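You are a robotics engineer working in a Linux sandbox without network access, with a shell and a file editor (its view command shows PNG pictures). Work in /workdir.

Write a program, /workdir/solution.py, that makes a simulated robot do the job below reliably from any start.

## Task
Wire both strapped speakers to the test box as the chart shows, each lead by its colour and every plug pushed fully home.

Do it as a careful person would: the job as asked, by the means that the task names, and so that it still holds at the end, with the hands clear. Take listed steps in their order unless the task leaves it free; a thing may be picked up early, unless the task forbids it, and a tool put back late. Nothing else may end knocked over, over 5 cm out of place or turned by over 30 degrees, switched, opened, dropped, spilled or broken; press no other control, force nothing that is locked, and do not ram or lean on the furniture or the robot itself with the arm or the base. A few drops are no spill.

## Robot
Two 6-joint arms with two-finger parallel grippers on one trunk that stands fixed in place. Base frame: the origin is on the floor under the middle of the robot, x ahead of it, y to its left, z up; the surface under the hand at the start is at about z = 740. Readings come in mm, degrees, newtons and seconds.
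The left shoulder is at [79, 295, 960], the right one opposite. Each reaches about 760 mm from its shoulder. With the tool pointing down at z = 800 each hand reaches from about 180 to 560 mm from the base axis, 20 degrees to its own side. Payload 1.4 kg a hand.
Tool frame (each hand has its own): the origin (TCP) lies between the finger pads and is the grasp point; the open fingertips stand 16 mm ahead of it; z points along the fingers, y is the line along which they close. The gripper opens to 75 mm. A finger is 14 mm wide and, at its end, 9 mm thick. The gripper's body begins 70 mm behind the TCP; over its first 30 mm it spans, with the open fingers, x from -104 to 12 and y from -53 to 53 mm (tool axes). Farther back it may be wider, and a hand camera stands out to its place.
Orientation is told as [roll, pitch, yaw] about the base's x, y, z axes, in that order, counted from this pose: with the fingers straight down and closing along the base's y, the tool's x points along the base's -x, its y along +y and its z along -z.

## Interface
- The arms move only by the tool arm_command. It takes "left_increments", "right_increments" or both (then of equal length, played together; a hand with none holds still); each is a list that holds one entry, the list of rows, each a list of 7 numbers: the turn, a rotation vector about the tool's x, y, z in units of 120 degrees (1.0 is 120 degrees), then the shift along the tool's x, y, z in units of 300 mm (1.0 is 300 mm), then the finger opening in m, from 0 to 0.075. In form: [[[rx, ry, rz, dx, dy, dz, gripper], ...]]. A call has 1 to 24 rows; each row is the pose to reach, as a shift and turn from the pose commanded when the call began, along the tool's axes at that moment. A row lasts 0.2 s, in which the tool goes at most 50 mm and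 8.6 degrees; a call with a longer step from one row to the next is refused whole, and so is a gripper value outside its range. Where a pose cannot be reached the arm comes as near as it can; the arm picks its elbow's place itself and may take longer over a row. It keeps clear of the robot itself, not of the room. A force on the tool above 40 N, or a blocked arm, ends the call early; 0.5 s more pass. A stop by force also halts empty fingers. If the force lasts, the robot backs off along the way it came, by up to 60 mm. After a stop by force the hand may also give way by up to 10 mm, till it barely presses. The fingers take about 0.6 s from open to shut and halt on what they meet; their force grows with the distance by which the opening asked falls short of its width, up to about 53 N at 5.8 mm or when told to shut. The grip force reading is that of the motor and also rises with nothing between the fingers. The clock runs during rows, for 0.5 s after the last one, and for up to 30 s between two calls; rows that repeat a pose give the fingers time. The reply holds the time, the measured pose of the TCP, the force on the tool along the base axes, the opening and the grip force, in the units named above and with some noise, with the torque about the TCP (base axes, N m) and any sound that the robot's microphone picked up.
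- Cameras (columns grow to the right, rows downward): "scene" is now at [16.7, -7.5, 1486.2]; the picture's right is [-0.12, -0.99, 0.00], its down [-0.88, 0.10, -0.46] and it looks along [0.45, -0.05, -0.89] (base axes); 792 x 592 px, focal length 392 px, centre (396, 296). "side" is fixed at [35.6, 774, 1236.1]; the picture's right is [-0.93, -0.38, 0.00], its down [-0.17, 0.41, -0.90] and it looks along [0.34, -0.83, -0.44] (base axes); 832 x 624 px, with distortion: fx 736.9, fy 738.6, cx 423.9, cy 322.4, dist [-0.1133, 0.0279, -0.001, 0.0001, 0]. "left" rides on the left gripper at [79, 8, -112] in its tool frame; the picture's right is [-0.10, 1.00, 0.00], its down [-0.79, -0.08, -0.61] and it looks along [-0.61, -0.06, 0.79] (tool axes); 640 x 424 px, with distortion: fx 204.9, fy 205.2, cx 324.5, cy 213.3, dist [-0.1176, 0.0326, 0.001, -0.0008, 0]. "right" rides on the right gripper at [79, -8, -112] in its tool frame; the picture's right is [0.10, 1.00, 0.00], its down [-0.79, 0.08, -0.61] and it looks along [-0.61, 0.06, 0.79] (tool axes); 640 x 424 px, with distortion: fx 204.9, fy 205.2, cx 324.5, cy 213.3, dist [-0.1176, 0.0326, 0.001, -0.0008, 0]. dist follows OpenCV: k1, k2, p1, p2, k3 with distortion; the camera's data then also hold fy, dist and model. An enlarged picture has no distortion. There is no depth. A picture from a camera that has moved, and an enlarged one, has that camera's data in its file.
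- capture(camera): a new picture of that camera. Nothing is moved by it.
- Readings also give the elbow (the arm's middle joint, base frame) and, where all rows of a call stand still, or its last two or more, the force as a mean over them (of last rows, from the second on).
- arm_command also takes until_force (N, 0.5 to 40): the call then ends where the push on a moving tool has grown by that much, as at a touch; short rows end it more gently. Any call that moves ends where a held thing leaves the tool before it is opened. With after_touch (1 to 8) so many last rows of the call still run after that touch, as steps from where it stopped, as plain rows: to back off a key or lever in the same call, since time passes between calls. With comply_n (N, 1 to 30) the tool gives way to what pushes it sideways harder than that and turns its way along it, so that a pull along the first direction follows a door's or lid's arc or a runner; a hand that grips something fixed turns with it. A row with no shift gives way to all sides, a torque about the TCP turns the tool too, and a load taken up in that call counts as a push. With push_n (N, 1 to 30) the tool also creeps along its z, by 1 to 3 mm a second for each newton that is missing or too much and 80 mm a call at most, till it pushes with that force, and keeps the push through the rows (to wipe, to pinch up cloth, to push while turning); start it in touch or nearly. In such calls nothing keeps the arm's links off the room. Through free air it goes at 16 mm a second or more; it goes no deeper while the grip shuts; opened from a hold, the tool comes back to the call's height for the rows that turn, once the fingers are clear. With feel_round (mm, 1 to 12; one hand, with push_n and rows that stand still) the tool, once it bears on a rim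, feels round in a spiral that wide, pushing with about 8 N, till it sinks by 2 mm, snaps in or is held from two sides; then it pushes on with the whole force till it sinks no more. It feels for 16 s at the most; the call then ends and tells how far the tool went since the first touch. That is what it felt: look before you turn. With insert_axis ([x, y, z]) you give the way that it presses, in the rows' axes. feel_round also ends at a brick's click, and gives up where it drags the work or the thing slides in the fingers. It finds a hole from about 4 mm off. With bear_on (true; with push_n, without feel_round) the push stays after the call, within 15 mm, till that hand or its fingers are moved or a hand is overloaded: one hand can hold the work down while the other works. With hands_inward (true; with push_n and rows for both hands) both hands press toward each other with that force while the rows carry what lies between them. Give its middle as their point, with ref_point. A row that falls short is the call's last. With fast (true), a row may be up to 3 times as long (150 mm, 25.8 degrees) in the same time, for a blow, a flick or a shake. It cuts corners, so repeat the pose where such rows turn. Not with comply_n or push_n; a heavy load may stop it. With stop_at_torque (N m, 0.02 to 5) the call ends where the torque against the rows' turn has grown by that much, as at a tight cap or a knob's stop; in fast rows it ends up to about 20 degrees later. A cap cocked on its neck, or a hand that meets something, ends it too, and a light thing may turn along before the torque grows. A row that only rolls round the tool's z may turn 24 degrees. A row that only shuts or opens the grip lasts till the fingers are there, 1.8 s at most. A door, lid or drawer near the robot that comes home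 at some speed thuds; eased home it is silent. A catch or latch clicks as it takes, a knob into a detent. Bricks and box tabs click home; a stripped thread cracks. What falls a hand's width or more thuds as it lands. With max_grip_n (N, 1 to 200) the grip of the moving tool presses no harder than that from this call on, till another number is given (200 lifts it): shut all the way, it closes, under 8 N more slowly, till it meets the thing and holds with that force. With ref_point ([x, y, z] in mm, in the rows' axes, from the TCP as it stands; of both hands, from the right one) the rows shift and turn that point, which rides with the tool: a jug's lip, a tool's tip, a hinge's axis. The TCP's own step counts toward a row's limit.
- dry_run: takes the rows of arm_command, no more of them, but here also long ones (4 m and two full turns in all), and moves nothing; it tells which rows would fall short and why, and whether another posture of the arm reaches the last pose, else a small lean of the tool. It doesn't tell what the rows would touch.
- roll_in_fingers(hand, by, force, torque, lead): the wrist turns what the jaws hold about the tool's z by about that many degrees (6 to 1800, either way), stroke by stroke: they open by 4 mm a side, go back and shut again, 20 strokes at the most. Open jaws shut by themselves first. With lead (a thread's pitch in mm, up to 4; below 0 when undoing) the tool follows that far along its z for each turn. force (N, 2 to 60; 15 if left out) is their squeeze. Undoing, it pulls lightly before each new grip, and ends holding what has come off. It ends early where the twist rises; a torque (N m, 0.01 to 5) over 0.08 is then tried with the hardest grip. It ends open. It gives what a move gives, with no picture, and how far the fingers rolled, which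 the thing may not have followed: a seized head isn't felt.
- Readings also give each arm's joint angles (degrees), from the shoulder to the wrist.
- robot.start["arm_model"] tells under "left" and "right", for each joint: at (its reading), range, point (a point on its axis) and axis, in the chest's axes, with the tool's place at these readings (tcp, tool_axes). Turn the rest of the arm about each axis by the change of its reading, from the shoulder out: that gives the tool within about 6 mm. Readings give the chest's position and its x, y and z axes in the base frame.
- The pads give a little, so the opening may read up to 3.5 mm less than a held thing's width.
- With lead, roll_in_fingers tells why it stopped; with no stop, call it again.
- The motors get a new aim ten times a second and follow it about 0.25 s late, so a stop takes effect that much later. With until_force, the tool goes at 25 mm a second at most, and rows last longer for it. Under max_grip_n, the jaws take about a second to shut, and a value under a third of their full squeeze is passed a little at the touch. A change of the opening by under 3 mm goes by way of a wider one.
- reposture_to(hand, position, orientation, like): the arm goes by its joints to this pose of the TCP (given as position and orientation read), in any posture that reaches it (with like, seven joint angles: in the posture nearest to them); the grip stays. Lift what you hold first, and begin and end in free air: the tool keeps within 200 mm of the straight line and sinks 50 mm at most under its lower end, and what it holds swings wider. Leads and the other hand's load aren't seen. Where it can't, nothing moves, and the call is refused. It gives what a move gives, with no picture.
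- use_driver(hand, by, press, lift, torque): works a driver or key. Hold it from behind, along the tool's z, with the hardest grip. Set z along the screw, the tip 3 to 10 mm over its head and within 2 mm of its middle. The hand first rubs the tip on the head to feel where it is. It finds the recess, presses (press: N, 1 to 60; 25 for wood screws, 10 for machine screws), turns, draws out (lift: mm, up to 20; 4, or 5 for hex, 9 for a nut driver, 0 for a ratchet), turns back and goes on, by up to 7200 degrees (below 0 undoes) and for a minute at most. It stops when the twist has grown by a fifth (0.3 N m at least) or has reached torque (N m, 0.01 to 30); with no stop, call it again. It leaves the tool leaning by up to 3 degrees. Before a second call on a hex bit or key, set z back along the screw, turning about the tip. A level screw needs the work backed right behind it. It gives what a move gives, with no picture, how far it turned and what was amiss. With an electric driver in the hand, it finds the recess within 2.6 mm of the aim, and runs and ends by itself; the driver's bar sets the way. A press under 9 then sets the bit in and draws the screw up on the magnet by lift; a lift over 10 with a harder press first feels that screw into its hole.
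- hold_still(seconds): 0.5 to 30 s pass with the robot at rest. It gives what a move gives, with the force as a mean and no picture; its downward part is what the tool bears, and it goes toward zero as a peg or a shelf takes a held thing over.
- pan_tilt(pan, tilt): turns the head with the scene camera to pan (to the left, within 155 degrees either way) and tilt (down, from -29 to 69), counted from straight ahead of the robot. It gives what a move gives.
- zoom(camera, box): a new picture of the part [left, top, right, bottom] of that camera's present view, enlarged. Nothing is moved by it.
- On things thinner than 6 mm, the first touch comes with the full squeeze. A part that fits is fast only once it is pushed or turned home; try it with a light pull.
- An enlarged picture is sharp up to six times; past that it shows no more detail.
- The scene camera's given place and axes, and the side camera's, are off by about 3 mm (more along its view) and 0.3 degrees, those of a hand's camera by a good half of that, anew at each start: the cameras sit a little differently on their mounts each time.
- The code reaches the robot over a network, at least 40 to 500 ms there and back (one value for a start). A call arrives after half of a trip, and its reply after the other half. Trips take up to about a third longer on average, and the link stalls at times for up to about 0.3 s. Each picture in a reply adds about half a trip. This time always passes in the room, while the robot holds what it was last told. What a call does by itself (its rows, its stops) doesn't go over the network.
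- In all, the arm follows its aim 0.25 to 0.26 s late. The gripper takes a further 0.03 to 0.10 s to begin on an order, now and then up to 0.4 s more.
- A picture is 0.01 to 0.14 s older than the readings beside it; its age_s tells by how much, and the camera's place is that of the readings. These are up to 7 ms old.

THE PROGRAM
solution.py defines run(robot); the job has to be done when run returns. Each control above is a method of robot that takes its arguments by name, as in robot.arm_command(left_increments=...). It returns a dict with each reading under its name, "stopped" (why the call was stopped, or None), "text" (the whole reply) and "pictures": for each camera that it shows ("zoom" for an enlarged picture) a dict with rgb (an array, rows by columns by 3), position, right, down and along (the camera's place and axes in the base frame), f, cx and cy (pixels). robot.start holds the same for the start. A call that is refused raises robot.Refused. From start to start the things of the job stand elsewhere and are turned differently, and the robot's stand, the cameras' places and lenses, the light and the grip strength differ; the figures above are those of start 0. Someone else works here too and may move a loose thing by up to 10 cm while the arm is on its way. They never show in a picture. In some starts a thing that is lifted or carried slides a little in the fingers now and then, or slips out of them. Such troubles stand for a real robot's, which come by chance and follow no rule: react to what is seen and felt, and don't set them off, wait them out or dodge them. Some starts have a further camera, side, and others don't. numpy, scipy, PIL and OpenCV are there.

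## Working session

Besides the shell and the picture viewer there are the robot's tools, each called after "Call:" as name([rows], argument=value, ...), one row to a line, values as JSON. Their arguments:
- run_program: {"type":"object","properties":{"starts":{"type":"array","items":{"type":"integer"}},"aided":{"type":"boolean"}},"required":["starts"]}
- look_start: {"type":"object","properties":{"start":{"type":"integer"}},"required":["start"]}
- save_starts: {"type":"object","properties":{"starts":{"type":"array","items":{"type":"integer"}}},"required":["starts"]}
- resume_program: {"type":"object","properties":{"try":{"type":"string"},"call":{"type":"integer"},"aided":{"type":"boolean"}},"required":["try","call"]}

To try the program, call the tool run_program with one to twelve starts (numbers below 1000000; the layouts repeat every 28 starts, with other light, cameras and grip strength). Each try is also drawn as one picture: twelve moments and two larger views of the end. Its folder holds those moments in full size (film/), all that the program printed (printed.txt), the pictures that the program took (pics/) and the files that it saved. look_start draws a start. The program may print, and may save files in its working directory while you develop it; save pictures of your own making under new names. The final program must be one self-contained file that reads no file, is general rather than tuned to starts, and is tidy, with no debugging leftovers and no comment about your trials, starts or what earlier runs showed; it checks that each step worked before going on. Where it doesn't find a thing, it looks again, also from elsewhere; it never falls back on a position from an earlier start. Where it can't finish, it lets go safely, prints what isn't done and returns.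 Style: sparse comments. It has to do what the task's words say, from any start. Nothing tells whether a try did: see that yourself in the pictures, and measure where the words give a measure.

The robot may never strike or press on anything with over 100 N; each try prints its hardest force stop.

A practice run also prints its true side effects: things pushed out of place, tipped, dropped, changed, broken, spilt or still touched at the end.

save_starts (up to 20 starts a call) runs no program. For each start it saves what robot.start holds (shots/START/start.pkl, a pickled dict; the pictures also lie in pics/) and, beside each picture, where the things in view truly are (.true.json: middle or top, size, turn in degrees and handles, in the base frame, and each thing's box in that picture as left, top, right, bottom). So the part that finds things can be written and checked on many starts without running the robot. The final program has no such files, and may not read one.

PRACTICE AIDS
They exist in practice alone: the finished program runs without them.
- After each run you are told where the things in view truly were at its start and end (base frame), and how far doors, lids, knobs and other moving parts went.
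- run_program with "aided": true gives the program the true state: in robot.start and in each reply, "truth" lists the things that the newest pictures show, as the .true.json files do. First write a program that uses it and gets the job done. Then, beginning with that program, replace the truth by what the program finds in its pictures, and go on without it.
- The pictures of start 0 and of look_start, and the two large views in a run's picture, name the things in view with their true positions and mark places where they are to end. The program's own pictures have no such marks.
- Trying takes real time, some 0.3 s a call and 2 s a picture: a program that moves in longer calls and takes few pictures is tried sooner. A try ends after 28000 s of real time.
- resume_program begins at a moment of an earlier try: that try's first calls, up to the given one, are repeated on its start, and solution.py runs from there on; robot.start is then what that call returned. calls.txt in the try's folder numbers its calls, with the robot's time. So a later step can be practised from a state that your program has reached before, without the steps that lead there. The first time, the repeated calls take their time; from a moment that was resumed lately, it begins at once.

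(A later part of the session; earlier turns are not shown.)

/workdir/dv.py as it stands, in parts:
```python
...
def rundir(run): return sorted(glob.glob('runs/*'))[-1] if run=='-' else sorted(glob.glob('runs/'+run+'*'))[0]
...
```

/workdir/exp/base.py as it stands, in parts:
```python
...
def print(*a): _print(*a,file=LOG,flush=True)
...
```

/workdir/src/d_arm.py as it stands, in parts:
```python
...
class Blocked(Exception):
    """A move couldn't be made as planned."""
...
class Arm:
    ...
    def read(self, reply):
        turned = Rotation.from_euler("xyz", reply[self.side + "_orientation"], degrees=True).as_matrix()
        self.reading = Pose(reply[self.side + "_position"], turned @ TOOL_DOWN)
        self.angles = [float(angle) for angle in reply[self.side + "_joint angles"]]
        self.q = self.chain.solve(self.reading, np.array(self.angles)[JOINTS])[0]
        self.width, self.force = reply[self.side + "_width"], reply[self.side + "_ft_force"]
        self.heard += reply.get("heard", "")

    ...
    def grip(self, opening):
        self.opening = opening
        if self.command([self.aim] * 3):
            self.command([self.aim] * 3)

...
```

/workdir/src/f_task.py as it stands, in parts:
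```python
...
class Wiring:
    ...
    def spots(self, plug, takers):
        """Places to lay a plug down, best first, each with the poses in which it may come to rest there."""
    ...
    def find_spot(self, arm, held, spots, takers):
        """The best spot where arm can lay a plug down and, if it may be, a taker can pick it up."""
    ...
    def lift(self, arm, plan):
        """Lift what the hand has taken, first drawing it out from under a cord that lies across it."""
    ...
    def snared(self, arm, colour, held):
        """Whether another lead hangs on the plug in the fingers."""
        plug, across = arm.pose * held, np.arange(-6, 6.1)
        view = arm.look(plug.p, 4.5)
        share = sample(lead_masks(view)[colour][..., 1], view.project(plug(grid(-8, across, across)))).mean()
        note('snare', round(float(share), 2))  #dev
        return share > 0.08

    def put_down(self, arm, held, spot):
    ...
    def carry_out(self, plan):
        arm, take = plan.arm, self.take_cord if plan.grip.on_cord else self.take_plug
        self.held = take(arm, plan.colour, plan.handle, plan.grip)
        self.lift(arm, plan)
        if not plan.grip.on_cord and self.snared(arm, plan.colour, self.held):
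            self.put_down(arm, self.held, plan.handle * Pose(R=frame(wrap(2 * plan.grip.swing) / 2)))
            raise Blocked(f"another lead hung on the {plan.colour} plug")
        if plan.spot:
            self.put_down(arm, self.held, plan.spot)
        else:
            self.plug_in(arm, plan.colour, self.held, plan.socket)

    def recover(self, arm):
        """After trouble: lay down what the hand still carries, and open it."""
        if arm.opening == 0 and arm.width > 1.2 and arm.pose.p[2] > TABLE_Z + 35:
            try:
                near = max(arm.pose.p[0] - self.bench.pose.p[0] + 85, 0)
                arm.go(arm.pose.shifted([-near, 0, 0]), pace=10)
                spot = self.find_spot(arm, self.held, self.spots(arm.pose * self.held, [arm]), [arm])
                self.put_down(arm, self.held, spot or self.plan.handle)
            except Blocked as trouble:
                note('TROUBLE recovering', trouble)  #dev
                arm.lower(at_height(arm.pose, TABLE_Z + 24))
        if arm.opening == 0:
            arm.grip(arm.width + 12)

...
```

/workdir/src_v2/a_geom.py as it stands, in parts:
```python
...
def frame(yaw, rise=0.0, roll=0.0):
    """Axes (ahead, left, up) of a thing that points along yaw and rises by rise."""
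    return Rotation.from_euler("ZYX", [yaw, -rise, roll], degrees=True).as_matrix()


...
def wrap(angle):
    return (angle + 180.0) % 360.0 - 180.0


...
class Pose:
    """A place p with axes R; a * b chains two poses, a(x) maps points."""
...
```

```bash
cd /workdir && cat src/e_grip.py && cat src/a_geom.py
```

```text
# ---------------------------------------------------------------- grips and free room

FINGER = np.array([[7, 16], [-7, 16], [-32, 6], [-51, -12], [-75, -50], [-98, -53], [-98, -70], [12, -70]], float)
PAD = np.array([0.0, 0.0, 12.0])
PLATE_X = 138.0
CORD_PLACES = (-34, -52, -76, -106, -142, -184, -232, -286, -346)


def loop_points(corners, step=4.0):
    corners = np.asarray(corners, float)
    return np.concatenate([np.linspace(a, b, int(np.linalg.norm(b - a) / step) + 1, endpoint=False)
                           for a, b in zip(corners, np.roll(corners, -1, 0))])


@functools.lru_cache(None)
def hand_points(opening):
    """Points on the edges of the fingers, the gripper's body, its camera and the wrist."""
    def slices(edge, ys):
        return [np.c_[edge[:, 0], y + 0 * edge[:, 0], edge[:, 1]] for y in ys]

    finger = loop_points(FINGER)
    thickness = np.interp(finger[:, 1], [-50, 16], [15.5, 9])
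    return np.concatenate(
        slices(finger, [sign * (opening / 2 + k * thickness) for sign in (1, -1) for k in (0, 0.5, 1)])
        + slices(loop_points([[12, -70], [-104, -70], [-104, -100], [12, -100]], 8), np.linspace(-52, 52, 11))
        + slices([79, -112] + 16 * circle(12), np.linspace(-21, 21, 5))
        + slices(loop_points([[35, -100], [-35, -100], [-35, -200], [35, -200]], 15), (-35, 0, 35)))


@dataclass(frozen=True)
class Grip:
    """How the open hand stands to a lying plug before it shuts, on its body or on the cord behind it."""
    tilt: float = 46.0
    roll: float = 0.0
    swing: float = 0.0
    opening: float = 34.0
    aside: float = 0.0
    ahead: float = -9.0
    rise: float = 0.0

    def pose(self):
        axes = frame(self.swing, 0, self.roll) @ tool(0, self.tilt)
        place = np.array([self.ahead, self.aside, 0]) - axes @ PAD
        place[2] = 1.2 + self.rise - BODY[2] - (hand_points(self.opening) @ axes[2]).min()
        return Pose(place, axes)

    @property
    def held(self):
        """The plug's pose in the hand once the fingers have drawn it straight; a long cord counts as shorter."""
        return replace(self, swing=180 * round(self.swing / 180), aside=0, ahead=max(self.ahead, -142)).pose.inverse()

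    @property
    def on_cord(self):
        return self.ahead in CORD_PLACES

    @property
    def fits_socket(self):
        """Only a level hand, far back on the plug, stays off the device's front."""
        return replace(self, opening=Grip.opening, rise=0) == Grip()

    @property
    def cost(self):
        place = 0.4 - self.ahead / 120 if self.on_cord else abs(self.ahead + 3) / 40
        return (place + 0.6 * (not self.fits_socket) + (46 - self.tilt) / 150 + abs(self.roll) / 14 + self.rise / 14
                + abs(self.aside) / 15 + min(abs(self.swing) / 30, 1.2) + 0.2 * (self.opening < 30))


def all_grips():
    spans = [(34, 0), (25, 0), (50, 9), (50, -9), (75, 24), (75, -24)]
    grips = [Grip(tilt, roll, swing, opening, aside, ahead, rise)
             for tilt, (roll, rise), swing, (opening, aside), ahead
             in itertools.product((46, 23, 0), [(0, 0), (0, 5), (9, 0), (-9, 0), (17, 0), (-17, 0)],
                                  (0, 20, -20, 180), spans, (-9, -2, 7))
             if (opening + 9) * np.sin(np.radians(abs(roll))) < 10]
    return grips + [Grip(tilt, 0, swing, opening, 0, ahead) for tilt, swing, opening, ahead
                    in itertools.product((46, 23, 0), (0, 180), (20, 13), CORD_PLACES)]


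GRIPS = all_grips()


class Ground:
    """A map of the table: how high things stand on it and where cords lie."""
    XS, YS = np.arange(100.0, 760.0, 2), np.arange(-640.0, 640.0, 2)

    def __init__(self, bench, seated, loose, sights):
        plane = grid(self.XS, self.YS, TABLE_Z + 3)
        x, y, _ = np.moveaxis(bench.pose.inverse()(plane), -1, 0)
        heights = 160.0 * (plane[..., 0] < PLATE_X)
        along = bench.along
        for left, right, top in ((along[0] + 45, along[1] - 45, 92), (155, -155, 98),
                                 (along[8] + 55, along[9] - 55, 102)):
            heights[(x > 0) & (y < left) & (y > right)] = top
        self.leads = {colour: np.zeros(heights.shape, np.float32) for colour in COLOURS}
        for (view, masks), colour in itertools.product(sights, COLOURS):
            mask, pixels = masks[colour][..., 0].copy(), view.project(plane)
            for plug in loose[colour]:
                outline = view.project(plug(PLUG_PARTS[0] * [1.1, 1.2, 1.2])).round().astype(np.int32)
                cv2.fillConvexPoly(mask, cv2.convexHull(outline), 0)
            seen = sample(mask, pixels) * (view.inside(pixels) & (heights == 0))
            self.leads[colour] = np.maximum(self.leads[colour], seen)
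        for index in seated:
            heights = np.maximum(heights, np.interp(-x, [42, 110], [55, 0]) * (np.abs(y - along[index]) < 8))
        self.plugs = np.zeros(heights.shape, np.float32)
        for plug in sum(loose.values(), []):
            self.plugs[np.all(np.abs(plug.inverse()(plane)) < BODY + 1.5, -1)] = 2 * BODY[2]
        self.litter = np.max(list(self.leads.values()), 0) + 0.4 * self.plugs
        self.tight = np.maximum(ndimage.maximum_filter(heights, 3), self.plugs).astype(np.float32)
        self.roomy = np.maximum(ndimage.maximum_filter(heights * 1.04, 7), self.plugs).astype(np.float32)

    def at(self, layer, points):
        return sample(layer, (points[..., 1::-1] - [self.YS[0], self.XS[0]]) / 2)

    def headroom(self, layer, pose, opening):
        points = pose(hand_points(opening))
        return np.min(points[:, 2] - TABLE_Z - self.at(layer, points))

    def clears(self, layer, pose, opening):
        return self.headroom(layer, pose, opening) >= 0

    def clutter(self, plugs, grip):
        """Area of cord, in square centimetres, that the fingers would sweep at each plug; other plugs count more."""
        length, free = (8, 4) if grip.on_cord else (10, 9.5)
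        span = np.arange(-grip.opening / 2 - 10, grip.opening / 2 + 10.1, 2) + grip.aside
        patch = grid(np.arange(-length, length + 0.1, 2) + grip.ahead, span[np.abs(span) > free], 0).reshape(-1, 3)
        return 0.04 * self.at(self.litter, np.array([plug(patch) for plug in plugs])).sum(-1)

    def crossing(self, colour, plug, middle, half):
        """From 0 to 1: how surely another lead lies across this stretch of a plug or its cord."""
        points = plug(grid(np.arange(-half, half + 1, 2) + middle, np.arange(-8, 9, 2), 0))
        return min(sum(self.at(self.leads[other], points).mean() for other in COLOURS if other != colour) * half / 1.6, 1)

    def handles(self, colour, plug):
        """Follow a plug's cord. For each place on it: where the plug would be if the cord ran straight."""
        pose, bends, found = plug * Pose([-28, 0, 0]), np.arange(-28, 29, 4), {}
        strip = grid(-np.arange(2, 15, 2), [-1.2, 0, 1.2], 0)
        for place in range(-34, min(CORD_PLACES) - 1, -6):
            options = [pose * Pose(R=frame(bend)) for bend in bends]
            shares = self.at(self.leads[colour], np.array([option(strip) for option in options])).mean((1, 2))
            best = np.argmax(shares - np.abs(bends) / 150)
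            pose = options[best] * Pose([-6, 0, 0])
            if place in CORD_PLACES and shares[best] > 0.55:
                found[place] = pose * Pose([-place, 0, 0])
        return found

    def cord_end(self, colour, avoid):
        """Where a cord passes out of sight, away from the given places: a guess at a plug that wasn't found."""
        mask, plane = self.leads[colour], grid(self.XS, self.YS, TABLE_Z + BODY[2])
        pull = np.stack([ndimage.gaussian_filter(mask, 6, order) for order in ((1, 0), (0, 1))], -1)
        score = np.linalg.norm(pull, axis=2) / (ndimage.gaussian_filter(mask, 6) + 0.03) * (mask > 0.6)
        for place in avoid:
            score *= np.clip(np.linalg.norm((plane - place)[..., :2], axis=2) / 80, 0.1, 1) ** 2
        best = np.unravel_index(score.argmax(), score.shape)
        return Pose(plane[best], frame(heading(-pull[best]))) * Pose([22, 0, 0])


"""Wire two speakers to a test box as the chart shows.

Lengths are in mm, angles in degrees, places in the robot's base frame.
"""
import functools
import itertools
from dataclasses import dataclass, replace

import cv2
import numpy as np
from scipy import ndimage
from scipy.optimize import least_squares
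from scipy.spatial import ConvexHull
from scipy.spatial.transform import Rotation

UP = np.array([0.0, 0.0, 1.0])
TOOL_DOWN = np.diag([-1.0, 1.0, -1.0])


# ---------------------------------------------------------------- geometry

def turn(vector):
    return cv2.Rodrigues(np.radians(np.asarray(vector, float)))[0]


def turn_vector(matrix):
    return Rotation.from_matrix(matrix).as_rotvec(degrees=True)


def frame(yaw, rise=0.0, roll=0.0):
    """Axes (ahead, left, up) of a thing that points along yaw and rises by rise."""
    return Rotation.from_euler("ZYX", [yaw, -rise, roll], degrees=True).as_matrix()


def heading(vector):
    return float(np.degrees(np.arctan2(vector[1], vector[0])))


def wrap(angle):
    return (angle + 180.0) % 360.0 - 180.0


def unit(vector):
    return vector / np.linalg.norm(vector, axis=-1, keepdims=True)


def circle(count):
    angles = np.arange(count) * 2 * np.pi / count
    return np.stack([np.cos(angles), np.sin(angles)], -1)


class Pose:
    """A place p with axes R; a * b chains two poses, a(x) maps points."""

    def __init__(self, p=(0, 0, 0), R=np.eye(3)):
        self.p = np.array(p, float)
        self.R = np.array(R, float)

    def __call__(self, points):
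        return np.asarray(points, float) @ self.R.T + self.p

    def __mul__(self, other):
        return Pose(self(other.p), self.R @ other.R)

    def inverse(self):
        return Pose(-self.R.T @ self.p, self.R.T)

    def shifted(self, offset):
        return Pose(self.p + offset, self.R)

    def nudged(self, step):
        """Shifted by step[:3] and turned by step[3:], both along its own axes."""
        return self * Pose(step[:3], turn(step[3:]))

    def toward(self, other, share):
        return Pose(self.p + share * (other.p - self.p),
                    self.R @ turn(share * turn_vector(self.R.T @ other.R)))

    def gap(self, other):
        return np.linalg.norm(other.p - self.p), np.linalg.norm(turn_vector(self.R.T @ other.R))


class View:
    """A picture with its camera model."""

    def __init__(self, data):
        self.rgb = np.asarray(data["rgb"], np.float32)
        self.size = np.array(self.rgb.shape[1::-1], float)
        axes = np.stack([data["right"], data["down"], data["along"]], 1)
        self.pose = Pose(data["position"], Rotation.from_matrix(axes).as_matrix())
        self.f = np.array([data["f"], data.get("fy", data["f"])], float)
        self.c = np.array([data["cx"], data["cy"]], float)
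        self.dist = data.get("dist")

    def project(self, points):
        local = (np.asarray(points, float) - self.pose.p) @ self.pose.R
        n = local[..., :2] / np.maximum(local[..., 2:], 1e-3)
        if self.dist is not None:
            k1, k2, p1, p2, k3 = self.dist
            u, v = n[..., 0], n[..., 1]
            r = np.minimum(u * u + v * v, 25.0)
            gain = 1 + r * (k1 + r * (k2 + r * k3))
            n = np.stack([u * gain + 2 * p1 * u * v + p2 * (r + 2 * u * u),
                          v * gain + p1 * (r + 2 * v * v) + 2 * p2 * u * v], -1)
        return n * self.f + self.c

    def inside(self, pixels, margin=0.0):
        return np.all((pixels >= margin) & (pixels <= self.size - 1 - margin), -1)

    def box_around(self, points):
        pixels = self.project(points)
        low, high = np.maximum(pixels.min(0), 0), np.minimum(pixels.max(0), self.size)
        return [int(round(v)) for v in (*low, *high)]

    def box_at(self, point, times):
        half = self.size / times / 2
        middle = np.clip(self.project(point), half, self.size - half)
        return [int(round(v)) for v in (*(middle - half), *(middle + half))]


def sample(image, pixels):
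    """Bilinear values of an image at pixels of any shape."""
    flat = np.clip(pixels, -10, 5000).astype(np.float32).reshape(-1, 2)
    padded = np.resize(flat, (-(-len(flat) // 512), 512, 2))
    values = cv2.remap(image, padded, None, cv2.INTER_LINEAR, borderMode=cv2.BORDER_REPLICATE)
    tail = image.shape[2:]
    return values.reshape(-1, *tail)[:len(flat)].reshape(pixels.shape[:-1] + tail)


def grid(first, second, third):
    return np.squeeze(np.stack(np.meshgrid(first, second, third, indexing="ij"), -1).astype(float))
```

```bash
cd /workdir && cat src/b_bench.py src/c_plug.py
```

```text
# ---------------------------------------------------------------- sockets

TABLE_Z = 740.0
SOCKET_HEIGHT = 47.5
DISC_RADIUS = 8.0
SOCKETS = ["teal AUX", "teal DC IN", "LOW", "MID", "HIGH", "5 V", "9 V", "12 V",
           "black AUX", "black DC IN"]
BOX_SOCKETS = np.array([120.0, 75.0, 30.0, -30.0, -75.0, -120.0])
DISC_SIGN = np.array([1, 1, -1, -1, -1, -1, -1, -1, 1, 1])


def disc_contrast(view, centres, axes, rank=2):
    """How well each centre fits a light (first result) or a dark socket disc."""
    grey = view.rgb.mean(2)
    ring = circle(12) @ axes[:, 1:].T
    inner = sample(grey, view.project(centres[..., None, :] + 5.8 * ring))
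    outer = sample(grey, view.project(centres[..., None, :] + 10.2 * ring))
    contrast = np.sort((inner - outer) / (inner + outer + 8), -1)
    seen = view.inside(view.project(centres), 3)
    return {1: np.clip(contrast[..., rank], 0, 0.2) * seen,
            -1: np.clip(-contrast[..., -1 - rank], 0, 0.2) * seen}


def fit_disc(view, centre, axes, sign, reach=2.5, least=0.6):
    """Centre and radius of a socket's disc in the given plane, from its rim."""
    grey = cv2.GaussianBlur(view.rgb.mean(2), (0, 0), 0.7)
    spokes = circle(48)
    shape = np.array([0, 0, DISC_RADIUS, 0, 0], float)
    basis = np.c_[spokes, np.ones(48), spokes[:, 0] ** 2 - spokes[:, 1] ** 2, 2 * spokes.prod(1)]
    for span in (reach, 1.3):
        centre = centre + axes[:, 1:] @ shape[:2]
        shape[:2] = 0
        radii = (basis @ shape)[:, None] + np.arange(-span, span + 0.01, 0.1)
        pixels = view.project(centre + (radii[..., None] * spokes[:, None]) @ axes[:, 1:].T)
        profile = sample(grey, pixels)
        slope = -sign * ndimage.gaussian_filter1d(profile, 2.0, axis=1, order=1)
        best = slope.argmax(1)
        near = np.abs(np.arange(radii.shape[1]) - best[:, None]) <= 5
        weight = np.maximum(slope - 0.5 * slope.max(1, keepdims=True), 1e-6) * near
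        found = (weight * radii).sum(1) / weight.sum(1)
        strength = slope.max(1) / (profile.mean(1) + 5)
        usable = (strength > max(0.012, 0.4 * np.percentile(strength, 75))) & view.inside(pixels).all(1)
        usable &= (best > 0) & (best < radii.shape[1] - 1)
        if usable.mean() < least:
            return None
        prior = np.diag([0, 0, 0.1, 0.15, 0.15])
        shape = np.array([0, 0, DISC_RADIUS, 0, 0], float)
        for scale in (2.0, 1.0, 0.5, 0.3, 0.2, 0.2):
            trust = usable / (1 + ((found - basis @ shape) / scale) ** 2)
            shape = np.linalg.lstsq(np.r_[basis * trust[:, None], prior],
                                    np.r_[found * trust, prior[:, 2] * DISC_RADIUS], rcond=None)[0]
    share = np.mean(usable & (np.abs(found - basis @ shape) < 0.3))
    if share < least or abs(shape[2] / DISC_RADIUS - 1) > 0.2:
        return None
    return centre + axes[:, 1:] @ shape[:2], shape[2] + shape[3]


@dataclass
class Bench:
    """The row of devices: origin amid the box's sockets, x into their fronts."""
    pose: Pose
    along: np.ndarray

    def socket(self, index):
        return self.pose([0, self.along[index], 0])

    def sockets(self):
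        return self.pose(np.outer(self.along, [0, 1, 0]))


def find_bench(view):
    """Find the box by its row of six dark discs, then a pair of light ones on each side."""
    level = TABLE_Z + SOCKET_HEIGHT
    xs, ys = np.arange(380.0, 660.0), np.arange(-520.0, 521.0)
    score = disc_contrast(view, grid(xs, ys, level), np.eye(3), rank=3)
    score = {sign: ndimage.maximum_filter(s, 3) + s for sign, s in score.items()}
    best = (0.0,)
    for yaw in np.arange(-20, 20.1, 0.5):
        steps = np.outer(BOX_SOCKETS, frame(yaw)[:2, 1]).round().astype(int)
        total = sum(np.roll(score[-1], -step, (0, 1)) for step in steps)
        if total.max() > best[0]:
            best = (total.max(), yaw, np.unravel_index(total.argmax(), total.shape))
    if best[0] < 0.7:
        return None
    pose = Pose([xs[best[2][0]], ys[best[2][1]], level], frame(best[1]))
    light = ndimage.maximum_filter(score[1], (9, 1))
    pairs = []
    for side in (1, -1):
        offsets = side * np.arange(170.0, 420.0)
        places = pose(np.outer(offsets, [0, 1, 0]))
        line = sample(light.astype(np.float32), np.c_[places[:, 1] - ys[0], places[:, 0] - xs[0]])
        line = ndimage.uniform_filter1d(line, 3)
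        value, start, gap = max((np.sqrt(line[i] * line[i + gap]), i, gap)
                                for gap in range(48, 70) for i in range(len(line) - gap))
        if value < 0.06:
            return None
        pairs.append(sorted(offsets[[start, start + gap]], reverse=True))
    return Bench(pose, np.r_[pairs[0], BOX_SOCKETS, pairs[1]])


def refine_bench(bench, views):
    """Fit the row to the discs' rims in enlarged pictures. Also returns how far off the camera's place is."""
    found = {}
    for view, index in itertools.product(views, range(len(SOCKETS))):
        guess = bench.socket(index)
        if index in found or not view.inside(view.project(guess), 25):
            continue
        near = guess + grid(0, np.arange(-6, 6.1), np.arange(-9, 9.1)).reshape(-1, 3) @ bench.pose.R.T
        score = disc_contrast(view, near, bench.pose.R)[DISC_SIGN[index]]
        if score.max() < 0.03:
            continue
        disc = fit_disc(view, np.average(near, 0, score ** 4), bench.pose.R, DISC_SIGN[index])
        if disc:
            ray = disc[0] - view.pose.p
            found[index] = view.pose.p + ray * (guess[2] - view.pose.p[2]) / ray[2]
    box = [i for i in found if DISC_SIGN[i] < 0]
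    if len(box) < 3 or len(found) < 7:
        return None
    points = np.array(list(found.values()))
    slope, offset = np.polyfit(points[:, 1], points[:, 0], 1)
    pose = Pose([offset, 0, points[0, 2]], frame(-np.degrees(np.arctan(slope))))
    places = {i: pose.inverse()(p)[1] for i, p in found.items()}
    scale, middle = np.polyfit(bench.along[box], [places[i] for i in box], 1)
    along = bench.along.copy()
    for i in set(found) - set(box):
        along[i] = (places[i] - middle) / scale
    origin = pose([0, middle, 0])
    return Bench(Pose(origin, pose.R), along), (views[0].pose.p - origin) * (1 / scale - 1)


def match_sockets(view, bench, reach):
    """Indices and pixels of the sockets in a hand's picture, whose pose is off by up to reach."""
    ys, zs = np.arange(-420.0, 420.0, 1.5), np.arange(-reach - 15.0, reach + 15.1, 1.5)
    plane = grid(0, ys, zs)
    score = disc_contrast(view, bench.pose(plane), bench.pose.R)
    peaks = []
    for sign, values in score.items():
        labels, count = ndimage.label(ndimage.binary_dilation(values > 0.05))
        peaks += [(sign, *plane[tuple(np.round(c).astype(int))][1:])
                  for c in ndimage.center_of_mass(values ** 2, labels, range(1, count + 1))]
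    discs = [(sign, fit_disc(view, bench.pose([0, y, z]), bench.pose.R, sign)) for sign, y, z in peaks[:40]]
    discs = [(sign, *disc) for sign, disc in discs if disc]
    if not discs:
        return []
    signs = np.array([d[0] for d in discs])
    places = bench.pose.inverse()(np.array([d[1] for d in discs]))[:, 1:]
    foot = bench.pose.inverse()(view.pose.p)
    slack = reach * (1 + ((bench.along - foot[1]) / foot[0]) ** 2 * 0.6)
    offsets = places[None] - np.c_[bench.along, np.zeros(len(SOCKETS))][:, None]
    allowed = (DISC_SIGN[:, None] == signs) & (np.linalg.norm(offsets, axis=2) < slack[:, None])
    candidates = list(zip(*np.nonzero(allowed)))

    # To first order a wrong camera pose bends the row like this; keep the largest set that agrees.
    u = (bench.along - foot[1]) / foot[0]
    zero = np.zeros_like(u)
    bend = np.stack([np.c_[u ** 0, zero, 0.7 * u, zero, 0.7 * u * u],
                     np.c_[zero, u ** 0, zero, 0.7 * u, zero]], 1) * reach / 2
    best = (-np.inf, [])
    for seed in itertools.chain(itertools.combinations(candidates, 1), itertools.combinations(candidates, 2)):
        chosen = list(seed)
        if len({i for i, _ in chosen}) < len(chosen) or len({j for _, j in chosen}) < len(chosen):
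            continue
        while True:
            rows = np.concatenate([bend[i] / (1 + u[i] ** 2) for i, _ in chosen])
            seen = np.concatenate([offsets[i, j] / (1 + u[i] ** 2) for i, j in chosen])
            spread = np.linalg.inv(rows.T @ rows + np.eye(5))
            state = spread @ rows.T @ seen
            cost = np.sum((rows @ state - seen) ** 2) + state @ state
            best = max(best, (10 * len(chosen) - cost, list(chosen)))
            misses = []
            for i, j in candidates:
                if all(i != a and j != b for a, b in chosen):
                    miss = offsets[i, j] - bend[i] @ state
                    room = bend[i] @ spread @ bend[i].T + np.eye(2) * (1 + u[i] ** 2) ** 2
                    misses.append((miss @ np.linalg.solve(room, miss), i, j))
            if not misses or min(misses)[0] > 10:
                break
            chosen.append(min(misses)[1:])
    return [(i, view.project(discs[j][1])) for i, j in best[1]]


# ---------------------------------------------------------------- plugs

# Hue, its tolerance and the least saturation of each lead's colour.
COLOURS = {"red": (3, 13, 0.45), "yellow": (46, 9, 0.58), "green": (130, 28, 0.34), "blue": (223, 16, 0.42)}
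BODY = np.array([14.0, 7.0, 7.0])
BODY_ROUNDING = 3.0
SLEEVE = [(-14.0, 4.4), (-24.0, 2.8)]
AUDIO_PIN, POWER_PIN = 14.0, 10.0
CHART_DOTS = np.array([0, 0.11, 0.25, 0.35, 0.45, 0.55, 0.65, 0.75, 0.89, 1])
CHART_WIDTH = 350.0


def colour_mask(rgb, colour):
    hue, tolerance, saturation = COLOURS[colour]
    hsv = cv2.cvtColor(np.asarray(rgb, np.float32).reshape(-1, 1, 3), cv2.COLOR_RGB2HSV).reshape(rgb.shape)
    return ((np.abs(wrap(hsv[..., 0] - hue)) < tolerance) & (hsv[..., 1] > saturation)
            & (hsv[..., 1] * hsv[..., 2] > 12))


def read_chart(view, distance):
    """The colour of each wired socket, from the chart's row of ten dots."""
    rgb = cv2.GaussianBlur(view.rgb, (0, 0), 1.0)
    width = CHART_WIDTH * view.f[0] / distance
    dots = []
    for colour in COLOURS:
        depth = cv2.distanceTransform(colour_mask(rgb, colour).astype(np.uint8), cv2.DIST_L2, 5)
        peaks = (depth == ndimage.maximum_filter(depth, int(width / 15))) & (abs(depth / width - 0.023) < 0.011)
        labels, count = ndimage.label(ndimage.binary_dilation(peaks, iterations=3))
        dots += [(c[1], c[0], colour) for c in ndimage.center_of_mass(peaks, labels, range(1, count + 1))]
    dots.sort()
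    places = np.array([dot[:2] for dot in dots])
    for first, last in itertools.combinations(places, 2):
        misses = np.linalg.norm((first + np.outer(CHART_DOTS, last - first))[:, None] - places, axis=2)
        chart = {i: dots[row.argmin()][2] for i, row in enumerate(misses) if row.min() < 0.025 * width}
        if sorted(chart.values()) == sorted(2 * list(COLOURS)) and all(i in chart for i in np.nonzero(DISC_SIGN > 0)[0]):
            return chart
    return None


def lead_masks(view):
    """For each lead a mask of two layers: where it shows, and where another lead may hide it."""
    rgb = cv2.GaussianBlur(view.rgb, (0, 0), 0.6)
    masks = {colour: colour_mask(rgb, colour).astype(np.uint8) for colour in COLOURS}
    rim = cv2.getStructuringElement(cv2.MORPH_ELLIPSE, (5, 5))
    return {colour: np.dstack([mask, cv2.dilate(sum(masks.values()) - mask, rim) > mask]).astype(np.float32)
            for colour, mask in masks.items()}


def plug_parts():
    """Surface points of a plug's body and of the sleeve behind it; x runs toward the pin."""
    steps = np.radians(np.arange(0, 91, 15))
    corner = np.array([[np.cos(a), np.sin(a) * np.cos(b), np.sin(a) * np.sin(b)] for a in steps for b in steps])
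    corner = BODY - BODY_ROUNDING + BODY_ROUNDING * corner
    body = np.concatenate([corner * signs for signs in itertools.product((1, -1), repeat=3)])
    return body, np.concatenate([np.c_[np.full(20, x), r * circle(20)] for x, r in SLEEVE])


PLUG_PARTS = plug_parts()


def plug_outline(view, pose):
    """Points of the plug that lie on its outline in the view, with the outline's normals."""
    hulls = [ConvexHull(view.project(pose(part))) for part in PLUG_PARTS]
    points, normals = [], []
    for part, hull, other in zip(PLUG_PARTS, hulls, hulls[::-1]):
        loop = np.r_[hull.vertices, hull.vertices[0]]
        run = np.r_[0, np.cumsum(np.linalg.norm(np.diff(hull.points[loop], axis=0), axis=1))]
        at = np.arange(0, run[-1] - 1e-6, hulls[0].area / 120)
        edge = np.searchsorted(run, at, "right") - 1
        share = ((at - run[edge]) / (run[edge + 1] - run[edge]))[:, None]
        places = part[loop[edge]] * (1 - share) + part[loop[edge + 1]] * share
        along = unit(hull.points[loop[edge + 1]] - hull.points[loop[edge]])
        outside = (view.project(pose(places)) @ other.equations[:, :2].T + other.equations[:, 2]).max(1)
        keep = (outside > hulls[0].area / 100) & (places[:, 0] > SLEEVE[1][0] + 0.5)
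        points.append(places[keep])
        normals.append(np.c_[along[:, 1], -along[:, 0]][keep])
    return np.concatenate(points), np.concatenate(normals)


def tint(rgb, colour):
    """How strongly each pixel leans toward a colour: 0 for grey, 1 for the pure hue."""
    pure = cv2.cvtColor(np.float32([[[COLOURS[colour][0], 1, 1]]]), cv2.COLOR_HSV2RGB)[0, 0]
    pure -= pure.mean()
    along = rgb @ pure / (pure @ pure)
    across = np.linalg.norm(rgb - rgb.mean(-1, keepdims=True) - along[..., None] * pure, axis=-1)
    return np.maximum(along - 0.7 * across, 0) / (rgb.max(-1) + 12)


def outline_edges(view, colour, pixels, normals, reach, glare):
    """How far out along each normal the plug's edge lies, and how clear that edge is."""
    steps = np.arange(-reach - 2, reach + 2.01, 0.5)
    lines = pixels[:, None] + steps[:, None] * normals[:, None]
    side = normals[:, None, ::-1] * [1, -1]
    profile = np.mean([sample(view.rgb, lines + k * side) for k in (-1, 0, 1)], 0)
    tints, logs = tint(profile, colour), np.log(profile + 15)
    inner, outer = tints[:, :-8], tints[:, 8:]
    coloured = (np.clip((inner - outer) / (0.5 * inner + 0.05), 0, 1)
                * np.clip(inner / COLOURS[colour][2] * 4 - 1, 0, 1))
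    clear = (np.tanh(np.linalg.norm(logs[:, 6:-2] - logs[:, 2:-6], axis=2) / 0.5)
             * np.maximum(coloured, 0.6 * glare[:, None]) * view.inside(lines[:, 8:]))
    best = (clear * np.exp(-0.5 * (steps[4:-4] / reach) ** 2)).argmax(1)
    found = steps[4:-4][best]
    change = np.linalg.norm(np.diff((profile / 255) ** 2.2, axis=1), axis=2) ** 2 + 1e-12
    between = (steps[1:] + steps[:-1]) / 2
    for _ in range(2):
        weight = change * np.exp(-0.5 * ((between - found[:, None]) / 1.3) ** 2)
        found = (weight * between).sum(1) / weight.sum(1)
    return found, clear[np.arange(len(best)), best]


def fit_plug(view, colour, start, prior, spread, reach=4.0):
    """Fit a plug's outline. spread says how far each of its six freedoms may lie from prior.

    Returns the pose and the share of the outline that was found in place.
    """
    pose = start
    per_mm = view.f[0] / ((pose.p - view.pose.p) @ view.pose.R[:, 2])
    floor = max(0.6, 0.12 * per_mm)
    for span in reach * per_mm * np.array([1, 1, 0.6, 0.4, 0.25, 0.15, 0.1, 0.1]):
        points, normals = plug_outline(view, pose)
        pixels = view.project(pose(points))
        # Seen at a low angle, the plug's top mirrors what lies ahead and loses its colour.
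        eye = unit(pose.inverse()(view.pose.p))
        glare = (points[:, 0] > 0) & (points[:, 2] > BODY[2] - 1) & (0 < eye[2] < 0.35)
        offsets, clear = outline_edges(view, colour, pixels, normals, max(span, 2.0), glare)
        found = clear > 0.08
        if found.sum() < 15:
            return pose, 0.0
        slopes = np.stack([((view.project(pose.nudged(0.05 * e)(points)) - pixels) * normals).sum(1) / 0.05
                           for e in np.eye(6)], 1)[found]
        away = np.r_[(prior.p - pose.p) @ pose.R, turn_vector(pose.R.T @ prior.R)]
        scale = max(span / 3, floor)
        step = np.zeros(6)
        for _ in range(4):
            trust = np.sqrt(clear[found] / (1 + ((offsets[found] - slopes @ step) / scale) ** 2)) / (1.5 * scale)
            step = np.linalg.lstsq(np.r_[slopes * trust[:, None], np.diag(1 / np.array(spread))],
                                   np.r_[offsets[found] * trust, away / spread], rcond=None)[0]
        pose = pose.nudged(step)
    return pose, np.sum(np.abs(offsets[found] - slopes @ step) < 2.2 * floor) / len(points)


def plug_likeness(view, mask, centres, axes):
    """How like a plug the mask looks at each centre, from 0 to 1."""
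    def shares(points):
        return np.moveaxis(sample(mask, view.project(centres[:, None] + points @ axes.T)).mean(1), -1, 0)

    across = np.linalg.svd(((centres.mean(0) - view.pose.p) @ axes)[None])[2][1:]
    flat = PLUG_PARTS[0] @ across.T
    hull = ConvexHull(flat)
    rays = circle(20) @ np.linalg.cholesky(np.cov(flat.T)).T
    rim = rays * (-hull.equations[:, 2] / np.maximum(rays @ hull.equations[:, :2].T, 1e-9)).min(1)[:, None]
    body = shares(np.r_[rim - 1.8 * unit(rim), 0.4 * rim[::4]] @ across)
    around = shares((rim + 2.2 * unit(rim)) @ across)
    sleeve = shares(np.r_[grid([-16, -19, -22], [-2, 2], 0).reshape(-1, 3), grid([-25, -28, -31], 0, 0)])
    return ((body[0] + 0.8 * body[1]) ** 2 * np.minimum(body[0] / 0.55, 1) * (1 - 0.7 * around[0])
            * (0.3 + 0.7 * sleeve[0] + 0.45 * sleeve[1]))


def level_plugs(view, mask, xs, ys, z=TABLE_Z + BODY[2], yaws=range(0, 360, 10)):
    """Likeness and pose of each plug that lies level at height z, the likeliest first."""
    plane = grid(xs, ys, z)
    pixels = view.project(plane)
    own, hidden = np.moveaxis(sample(mask, pixels) * view.inside(pixels)[..., None], -1, 0)
    depth = cv2.distanceTransform(np.pad(own + hidden > 0.5, 1).astype(np.uint8), cv2.DIST_L2, 5)[1:-1, 1:-1]
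    labels, count = ndimage.label((depth > 4.0) & (ndimage.uniform_filter(own, 15) > 0.35))
    plugs = []
    for label in np.argsort(-np.bincount(labels.ravel())[1:])[:10] + 1:
        centres = plane[labels == label]
        centres = centres[::1 + len(centres) // 700]
        scores = np.array([plug_likeness(view, mask, centres, frame(yaw)) for yaw in yaws])
        for _ in range(2):
            way, place = np.unravel_index(scores.argmax(), scores.shape)
            if scores[way, place] > 0.3:
                plugs.append((scores[way, place], Pose(centres[place], frame(yaws[way]))))
            scores[:, np.linalg.norm(centres - centres[place], axis=1) < 13] = 0
    return sorted(plugs, key=lambda plug: -plug[0])


def fit_cord(view, mask, place):
    """The pose of a cord where it runs nearest to place, or None."""
    poses = [place * Pose([0, y, 0], frame(yaw)) for y in np.arange(-9, 9.1, 0.5) for yaw in range(-20, 21, 5)]
    strip = grid(np.arange(-8, 9, 2), [-4, -1.7, 0, 1.7, 4], -2)
    shares = sample(mask[..., 0], view.project(np.array([pose(strip) for pose in poses]))).mean(1)
    scores = shares @ [-0.3, 0.33, 0.33, 0.33, -0.3] - np.array([place.gap(pose) for pose in poses]) @ [0.025, 0.003]
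    note('cord', pstr(place.inverse() * poses[scores.argmax()]), scores.max().round(2))  #dev
    return poses[scores.argmax()] if scores.max() > 0.3 else None


class Track:
    """A level plug's pose from several sightings, each of which tells little along its line of sight."""

    def __init__(self, pose):
        self.pose, self.doubt = pose, np.diag([6.0, 6.0, 2.5]) ** 2

    def add(self, view, seen):
        ray = unit(seen.p - view.pose.p)
        gain = self.doubt @ np.linalg.inv(self.doubt + 0.3 * np.eye(3) + 25 * np.outer(ray, ray))
        self.pose = Pose(self.pose.p + gain @ (seen.p - self.pose.p), frame(heading(seen.R[:, 0])))
        self.doubt += 0.5 * np.eye(3) - gain @ self.doubt
```

```bash
cd /workdir && python - <<'EOF'
import re
p='src/f_task.py'; s=open(p).read()
s=s.replace('''        self.lift(arm, plan)
        if not plan.grip.on_cord and self.snared(arm, plan.colour, self.held):
            self.put_down(arm, self.held, plan.handle * Pose(R=frame(wrap(2 * plan.grip.swing) / 2)))
''','''        picked = arm.pose * self.held
        self.lift(arm, plan)
        if not plan.grip.on_cord and self.snared(arm, plan.colour, self.held):
            self.put_down(arm, self.held, picked)
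''')
s=s.replace('''                spot = self.find_spot(arm, self.held, self.spots(arm.pose * self.held, [arm]), [arm])
                self.put_down(arm, self.held, spot or self.plan.handle)
            except Blocked as trouble:
''','''                spot = self.find_spot(arm, self.held, self.spots(arm.pose * self.held, [arm]), [arm])
                if not spot:
                    raise Blocked("there is no free spot")
                self.put_down(arm, self.held, spot)
            except Blocked as trouble:
                print("Laying the plug down where it is:", trouble)
''')
open(p,'w').write(s)
EOF
cat t15.py; cat t17.py; cat dv.py; cat build.py
```

```text
exec(open('dv.py').read())
def note(*a): pass
def pstr(P): return '(%.0f,%.0f|%.0f)'%(*P.p[:2],heading(P.R[:,0]))
L=pickle.load(open('layouts.pkl','rb'))
class Fake:
    def __init__(s,n): s.start=pickle.load(open(f'shots/{n}/start.pkl','rb'))
    def dry_run(s,**k): return {'text':''}
B={1:(455,46),13:(455,43),17:(455,44),19:(495,-101),21:(545,46),23:(551,101),26:(544,48),3:(445,43),4:(549,45),5:(553,-60),7:(452,-51),8:(504,-59),0:(500,50)}
for n in [int(a) for a in sys.argv[1:]] or B:
    t0=time.time()
    J=Wiring(Fake(n)); J.bench=Bench(Pose([*B[n],787.5]),np.array([298,242,120,75,30,-30,-75,-120,-250,-310.]))
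    J.chart={0: 'green', 1: 'red', 2: 'blue', 4: 'green', 5: 'red', 7: 'yellow', 8: 'blue', 9: 'yellow'}
    J.served={i:J.servers(i) for i in J.chart}
    J.loose={c:[Pose([p[0],p[1],747],frame(h)) for cc,p,h in L[n] if cc==c] for c in COLOURS}; J.seated=set()
    out=[]
    for k in range(20):
        J.ground=Ground(J.bench,J.seated,J.loose,[])
        p=J.choose()
        if not p: break
        g=p.grip; gs='' if g==Grip() else '<t%d r%d s%d o%d a%d x%d h%d>'%(g.tilt,g.roll,g.swing,g.opening,g.aside,g.ahead,g.rise)
        out.append('%s%s %s%s>%s'%(p.colour[0],pstr(p.plug),p.arm.side[0].upper(),gs,p.socket if p.spot is None else pstr(p.spot)))
        J.loose[p.colour]=[x for x in J.loose[p.colour] if x is not p.plug]
        if p.spot: st=wrap(heading(p.spot.p-p.plug([-150,0,0]))-heading(p.spot.R[:,0])); J.loose[p.colour].append(p.spot*Pose(R=frame(.3*st)))
        else: J.seated.add(p.socket)
    print(n,B[n],'%.0fs'%(time.time()-t0),{i:''.join(a.side[0] for a in v) for i,v in J.served.items()},'LEFT' if len(J.seated)<8 else 'ok','\n   ','; '.join(out),flush=True)
exec(open('dv.py').read())
import re
def note(*a): print(*a)
def pstr(P): return '(%.0f,%.0f|%.0f)'%(*P.p[:2],heading(P.R[:,0]))
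class Fake:
    def __init__(s,n): s.start=pickle.load(open(f'shots/{n}/start.pkl','rb'))
    def dry_run(s,**k): return {'text':''}
def bench_of(run):
    l=[l for l in open(rundir(run)+'/log.txt') if '] bench' in l][0]
    a=[np.array(x.split(),float) for x in re.findall(r'\[([-\d\. ]+)\]',l.split('bench')[1])]
    return Bench(Pose(a[0],frame(a[1][0])),a[2]), (a[3] if len(a)>3 else np.zeros(3))
def job(run,k,least=0.5):
    J=Wiring(Fake(0)); J.bench,e=bench_of(run)
    J.chart={0: 'green', 1: 'red', 2: 'blue', 4: 'green', 5: 'red', 7: 'yellow', 8: 'blue', 9: 'yellow'}
    J.served={i:J.servers(i) for i in J.chart}
    V=[view_of(run,k-1),view_of(run,k)]
    for v in V: v.pose=v.pose.shifted(e)
    t=time.time(); J.survey(V,least); J.V=V
    return J
if __name__=='__main__':
  for a in sys.argv[1:]:
    run,k=a.split(':'); J=job(run,int(k),0.3); t=time.time(); p=J.choose()
    if p: print('  ->',p.colour,pstr(p.plug),p.arm.side,p.grip,p.socket,p.spot and pstr(p.spot),'%.0fs'%(time.time()-t))
import glob as _g
for _f in sorted(_g.glob('/workdir/src/[a-y]_*.py')): exec(compile(open(_f).read(),_f,'exec'))
import pickle,glob,time,sys,os,json
from mont import mont,lab,plot
np.set_printoptions(precision=2,suppress=True,linewidth=200)
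def drawplug(v,pose,colour=None,size=300):
    pts,n=plug_outline(v,pose); px=v.project(pose(pts)); c=px.mean(0); r=np.abs(px-c).max()*1.4; k=size/2/r
    im=cv2.warpAffine(v.rgb[:,:,::-1].astype(np.uint8),np.array([[k,0,size/2-k*c[0]],[0,k,size/2-k*c[1]]]),(size,size),flags=cv2.INTER_CUBIC)
    for q in (px-c)*k+size/2: cv2.circle(im,tuple(int(round(a*16)) for a in q),12,(255,255,255),-1,cv2.LINE_AA,4)
    return im
if os.path.exists('viz/a.png'): os.remove('viz/a.png')
def rundir(run): return sorted(glob.glob('runs/*'))[-1] if run=='-' else sorted(glob.glob('runs/'+run+'*'))[0]
def picfiles(d): return [f for f in sorted(glob.glob(d+'/pics/*.png'),key=lambda f:int(os.path.basename(f).split('_')[0])) if not os.path.basename(f).startswith('000')]
def getpic(f):
    j=json.load(open(f[:-4]+'.json')); j['rgb']=cv2.imread(f)[:,:,::-1].copy(); return j
def view_of(run,i): return View(getpic(picfiles(rundir(run))[i-1]))
import sys,glob
mode=sys.argv[1]
t=''.join(open(f).read() for f in sorted(glob.glob('/workdir/src/[a-y]_*.py')))
if mode=='final':
    t=''.join(l for l in t.splitlines(True) if not l.rstrip().endswith('#dev')).rstrip()+'\n'
else:
    t+=open('/workdir/src/z_dev.py').read()
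    if mode!='dev': t+=open(f'/workdir/exp/{mode}.py').read()
compile(t,'s','exec')
open('/workdir/solution.py','w').write(t); print(len(t.splitlines()),'lines')
```

```bash
cd /workdir && python build.py dev && timeout 550 python t15.py 3 7 1 2>&1 | cut -c1-900
```

```text
1599 lines
3 (445, 43) 30s {0: 'l', 1: 'l', 2: 'lr', 4: 'lr', 5: 'lr', 7: 'rl', 8: 'r', 9: 'r'} ok 
    b(382,60|-112) L<t0 r0 s0 o34 a0 x-2 h0>>(285,120|75); b(342,77|-112) L>2; y(342,-111|74) R>7; y(382,-124|77) R>9; b(285,120|115) R>8; g(270,-78|99) R>4; g(226,-85|102) R>(330,-80|0); g(330,-80|19) L>0; r(225,157|-100) L>1; r(182,166|-101) L<t46 r-9 s0 o34 a0 x-2 h0>>(255,160|-75); r(255,160|-75) L>5
7 (452, -51) 25s {0: 'l', 1: 'l', 2: 'lr', 4: 'rl', 5: 'rl', 7: 'rl', 8: 'r', 9: 'r'} ok 
    b(373,-14|-123) L<t0 r0 s0 o34 a0 x-2 h0>>(277,80|75); b(336,11|-123) L>2; b(277,80|110) R>8; g(255,-162|88) R>4; y(296,-58|74) R>7; r(231,26|-115) L>5; g(211,-159|90) R>(337,-140|-15); g(337,-140|5) L>0; y(253,-47|74) R>9; r(191,45|-118) L>1
1 (455, 46) 24s {0: 'l', 1: 'l', 2: 'lr', 4: 'lr', 5: 'lr', 7: 'rl', 8: 'r', 9: 'r'} ok 
    b(379,113|-60) L>2; y(321,-29|85) R>7; b(344,87|-54) L>(340,140|0); b(340,140|-12) R>8; y(278,-25|82) R>9; r(289,109|-93) L>5; g(259,44|123) R>4; r(242,99|-103) L>1; g(222,20|123) R>(340,60|15); g(340,60|34) L>0
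```

```bash
cd /workdir && cat > t20.py <<'EOF'
exec(open('dv.py').read())
import re
def note(*a): pass
# test 'snared' on the first held picture of runs: uses true view pose relative to the tool
for run,ks in (('019_start32',[85,100]),):
    d=rundir(run)
    for l in open(d+'/log.txt'):
        if re.search(r'\] (held|PLAN|SLID)',l): print(l.strip()[:150])
EOF
python t20.py | head -40
```

```text
[49 p16] PLAN yellow [479.8   5.4 747. ] ypr[66.4 -0.  -0. ] right Grip(tilt=46, roll=0, swing=0, opening=34, aside=0, ahead=-9, rise=0) 7 None
[69 p24] held [-0.1  0.1 -0.9] ypr[ 0.4 -1.1  0.4] 0.68
[145 p26] PLAN blue [506.7 131.7 747. ] ypr[-97.5   0.    0. ] left Grip(tilt=46, roll=9, swing=20, opening=25, aside=0, ahead=-9, rise=0) None [430.1
[171 p32] PLAN blue [465.4 121.9 747. ] ypr[-56.9  -0.    0. ] left Grip(tilt=46, roll=0, swing=0, opening=34, aside=0, ahead=-2, rise=0) None [430.1 
[191 p37] PLAN blue [430.6  78.7 747. ] ypr[-30.3  -0.    0. ] left Grip(tilt=46, roll=0, swing=0, opening=34, aside=0, ahead=-9, rise=0) 2 None
[209 p45] held [ 0.5 -0.3  0.6] ypr[-0.  -0.8  0.3] 0.6
[283 p47] PLAN green [ 475.9 -138.7  747. ] ypr[97.7 -0.   0. ] right Grip(tilt=23, roll=0, swing=0, opening=34, aside=0, ahead=-9, rise=0) None [385.
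[309 p53] PLAN yellow [439.4  22.6 747. ] ypr[66.1 -0.  -0. ] right Grip(tilt=46, roll=0, swing=0, opening=34, aside=0, ahead=7, rise=0) None [400.1  
[335 p59] PLAN yellow [399.9  78.3 747. ] ypr[90.4 -0.  -0. ] right Grip(tilt=46, roll=0, swing=0, opening=34, aside=0, ahead=7, rise=0) None [460.1  
[360 p66] PLAN yellow [459.9  60.2 747. ] ypr[60.2 -0.  -0. ] right Grip(tilt=46, roll=0, swing=0, opening=34, aside=0, ahead=-9, rise=5) 9 None
[382 p75] held [-1.2  0.3 -5.6] ypr[ 0.   1.4 -0.3] 0.85
[398 p77] PLAN green [ 423. -131.  747.] ypr[48.4 -0.  -0. ] right Grip(tilt=46, roll=0, swing=0, opening=25, aside=0, ahead=-9, rise=0) 4 None
[417 p85] held [-1.3  0.5 -0.3] ypr[ 0.7 -0.3 -0.6] 0.42
[417 p85] SLID [-1.3  0.7  0.5] ypr[ 1.7  4.  -0.1] 0.47
[437 p89] held [-1.3  0.6  0.3] ypr[ 1.6  3.3 -0.5] 0.33
[437 p89] SLID [-1.3  0.7  0.3] ypr[ 1.5  3.  -0.7] 0.35
[454 p91] PLAN green [469.1  26.4 747. ] ypr[ 1.1  0.  -0. ] left Grip(tilt=46, roll=0, swing=0, opening=34, aside=0, ahead=-9, rise=0) 0 None
[476 p100] held [-0.4 -0.2 -0.5] ypr[ 0.  -6.9  0.3] 0.32
[476 p100] SLID [-0.4  0.2 -0.3] ypr[ 0.2 -8.1 -0. ] 0.47
[496 p102] PLAN yellow [ 528.2 -106.1  747. ] ypr[-99.1   0.    0. ] left Grip(tilt=46, roll=0, swing=0, opening=20, aside=0, ahead=-106, rise=0.0) No
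[521 p106] PLAN yellow [ 449.2 -103.8  747. ] ypr[-82.3  -0.    0. ] left Grip(tilt=46, roll=0, swing=0, opening=34, aside=0, ahead=-9, rise=5) 7 None
[545 p116] held [ 0.9 -0.3 -2.4] ypr[-0.4  0.4 -0.2] 0.29
[545 p116] SLID [ 1.9 -0.2  3.3] ypr[-0.2 -7.6 -0.4] 0.54
[567 p118] PLAN yellow [519.6 -72.9 747. ] ypr[-11.8  -0.    0. ] right Grip(tilt=46, roll=0, swing=0, opening=34, aside=0, ahead=-9, rise=0) 7 None
[590 p128] held [-0.   1.  -1.5] ypr[ 0.3  0.5 -0.3] 0.35
[590 p128] SLID [-0.6  0.9  3.5] ypr[0.7 6.8 0. ] 0.44
[609 p132] held [-0.8  0.9  5. ] ypr[0.6 9.3 0.1] 0.45
[609 p132] SLID [ 0.2  0.9 -3. ] ypr[ 0.5  7.4 -0.3] 0.56
[623 p134] held [ 0.2  0.9 -2.9] ypr[ 0.6  7.5 -0.3] 0.53
[623 p134] SLID [ 0.2  0.9 -2.9] ypr[ 0.6  7.5 -0.3] 0.53
[638 p136] held [ 0.2  0.9 -3. ] ypr[ 0.7  7.7 -0.2] 0.53
[638 p136] SLID [ 0.2  0.9 -3. ] ypr[ 0.7  7.7 -0.2] 0.53
[652 p138] held [ 0.2  0.9 -3. ] ypr[ 0.7  8.  -0.2] 0.52
[652 p138] SLID [ 0.2  0.9 -3. ] ypr[ 0.7  8.  -0.2] 0.52
[666 p140] held [ 0.2  0.9 -3. ] ypr[ 0.8  8.2 -0.2] 0.54
[694 p142] PLAN yellow [479.1 -14.7 747. ] ypr[46. -0. -0.] right Grip(tilt=46, roll=0, swing=0, opening=34, aside=0, ahead=-9, rise=0) 7 None
[718 p152] held [-0.8  0.2  1.8] ypr[ 0.4 -3.2  0.3] 0.67
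[737 p154] PLAN blue [ 492.8 -158.4  747. ] ypr[-20.5  -0.    0. ] right Grip(tilt=46, roll=0, swing=0, opening=34, aside=0, ahead=-9, rise=0) 8 None
[757 p162] held [-0.6 -0.1  0. ] ypr[-0.2 -2.  -0.1] 0.61
[777 p164] PLAN red [351.2  60.8 747. ] ypr[-104.9    0.     0. ] left Grip(tilt=46, roll=0, swing=0, opening=13, aside=0, ahead=-106, rise=0.0) None 
```

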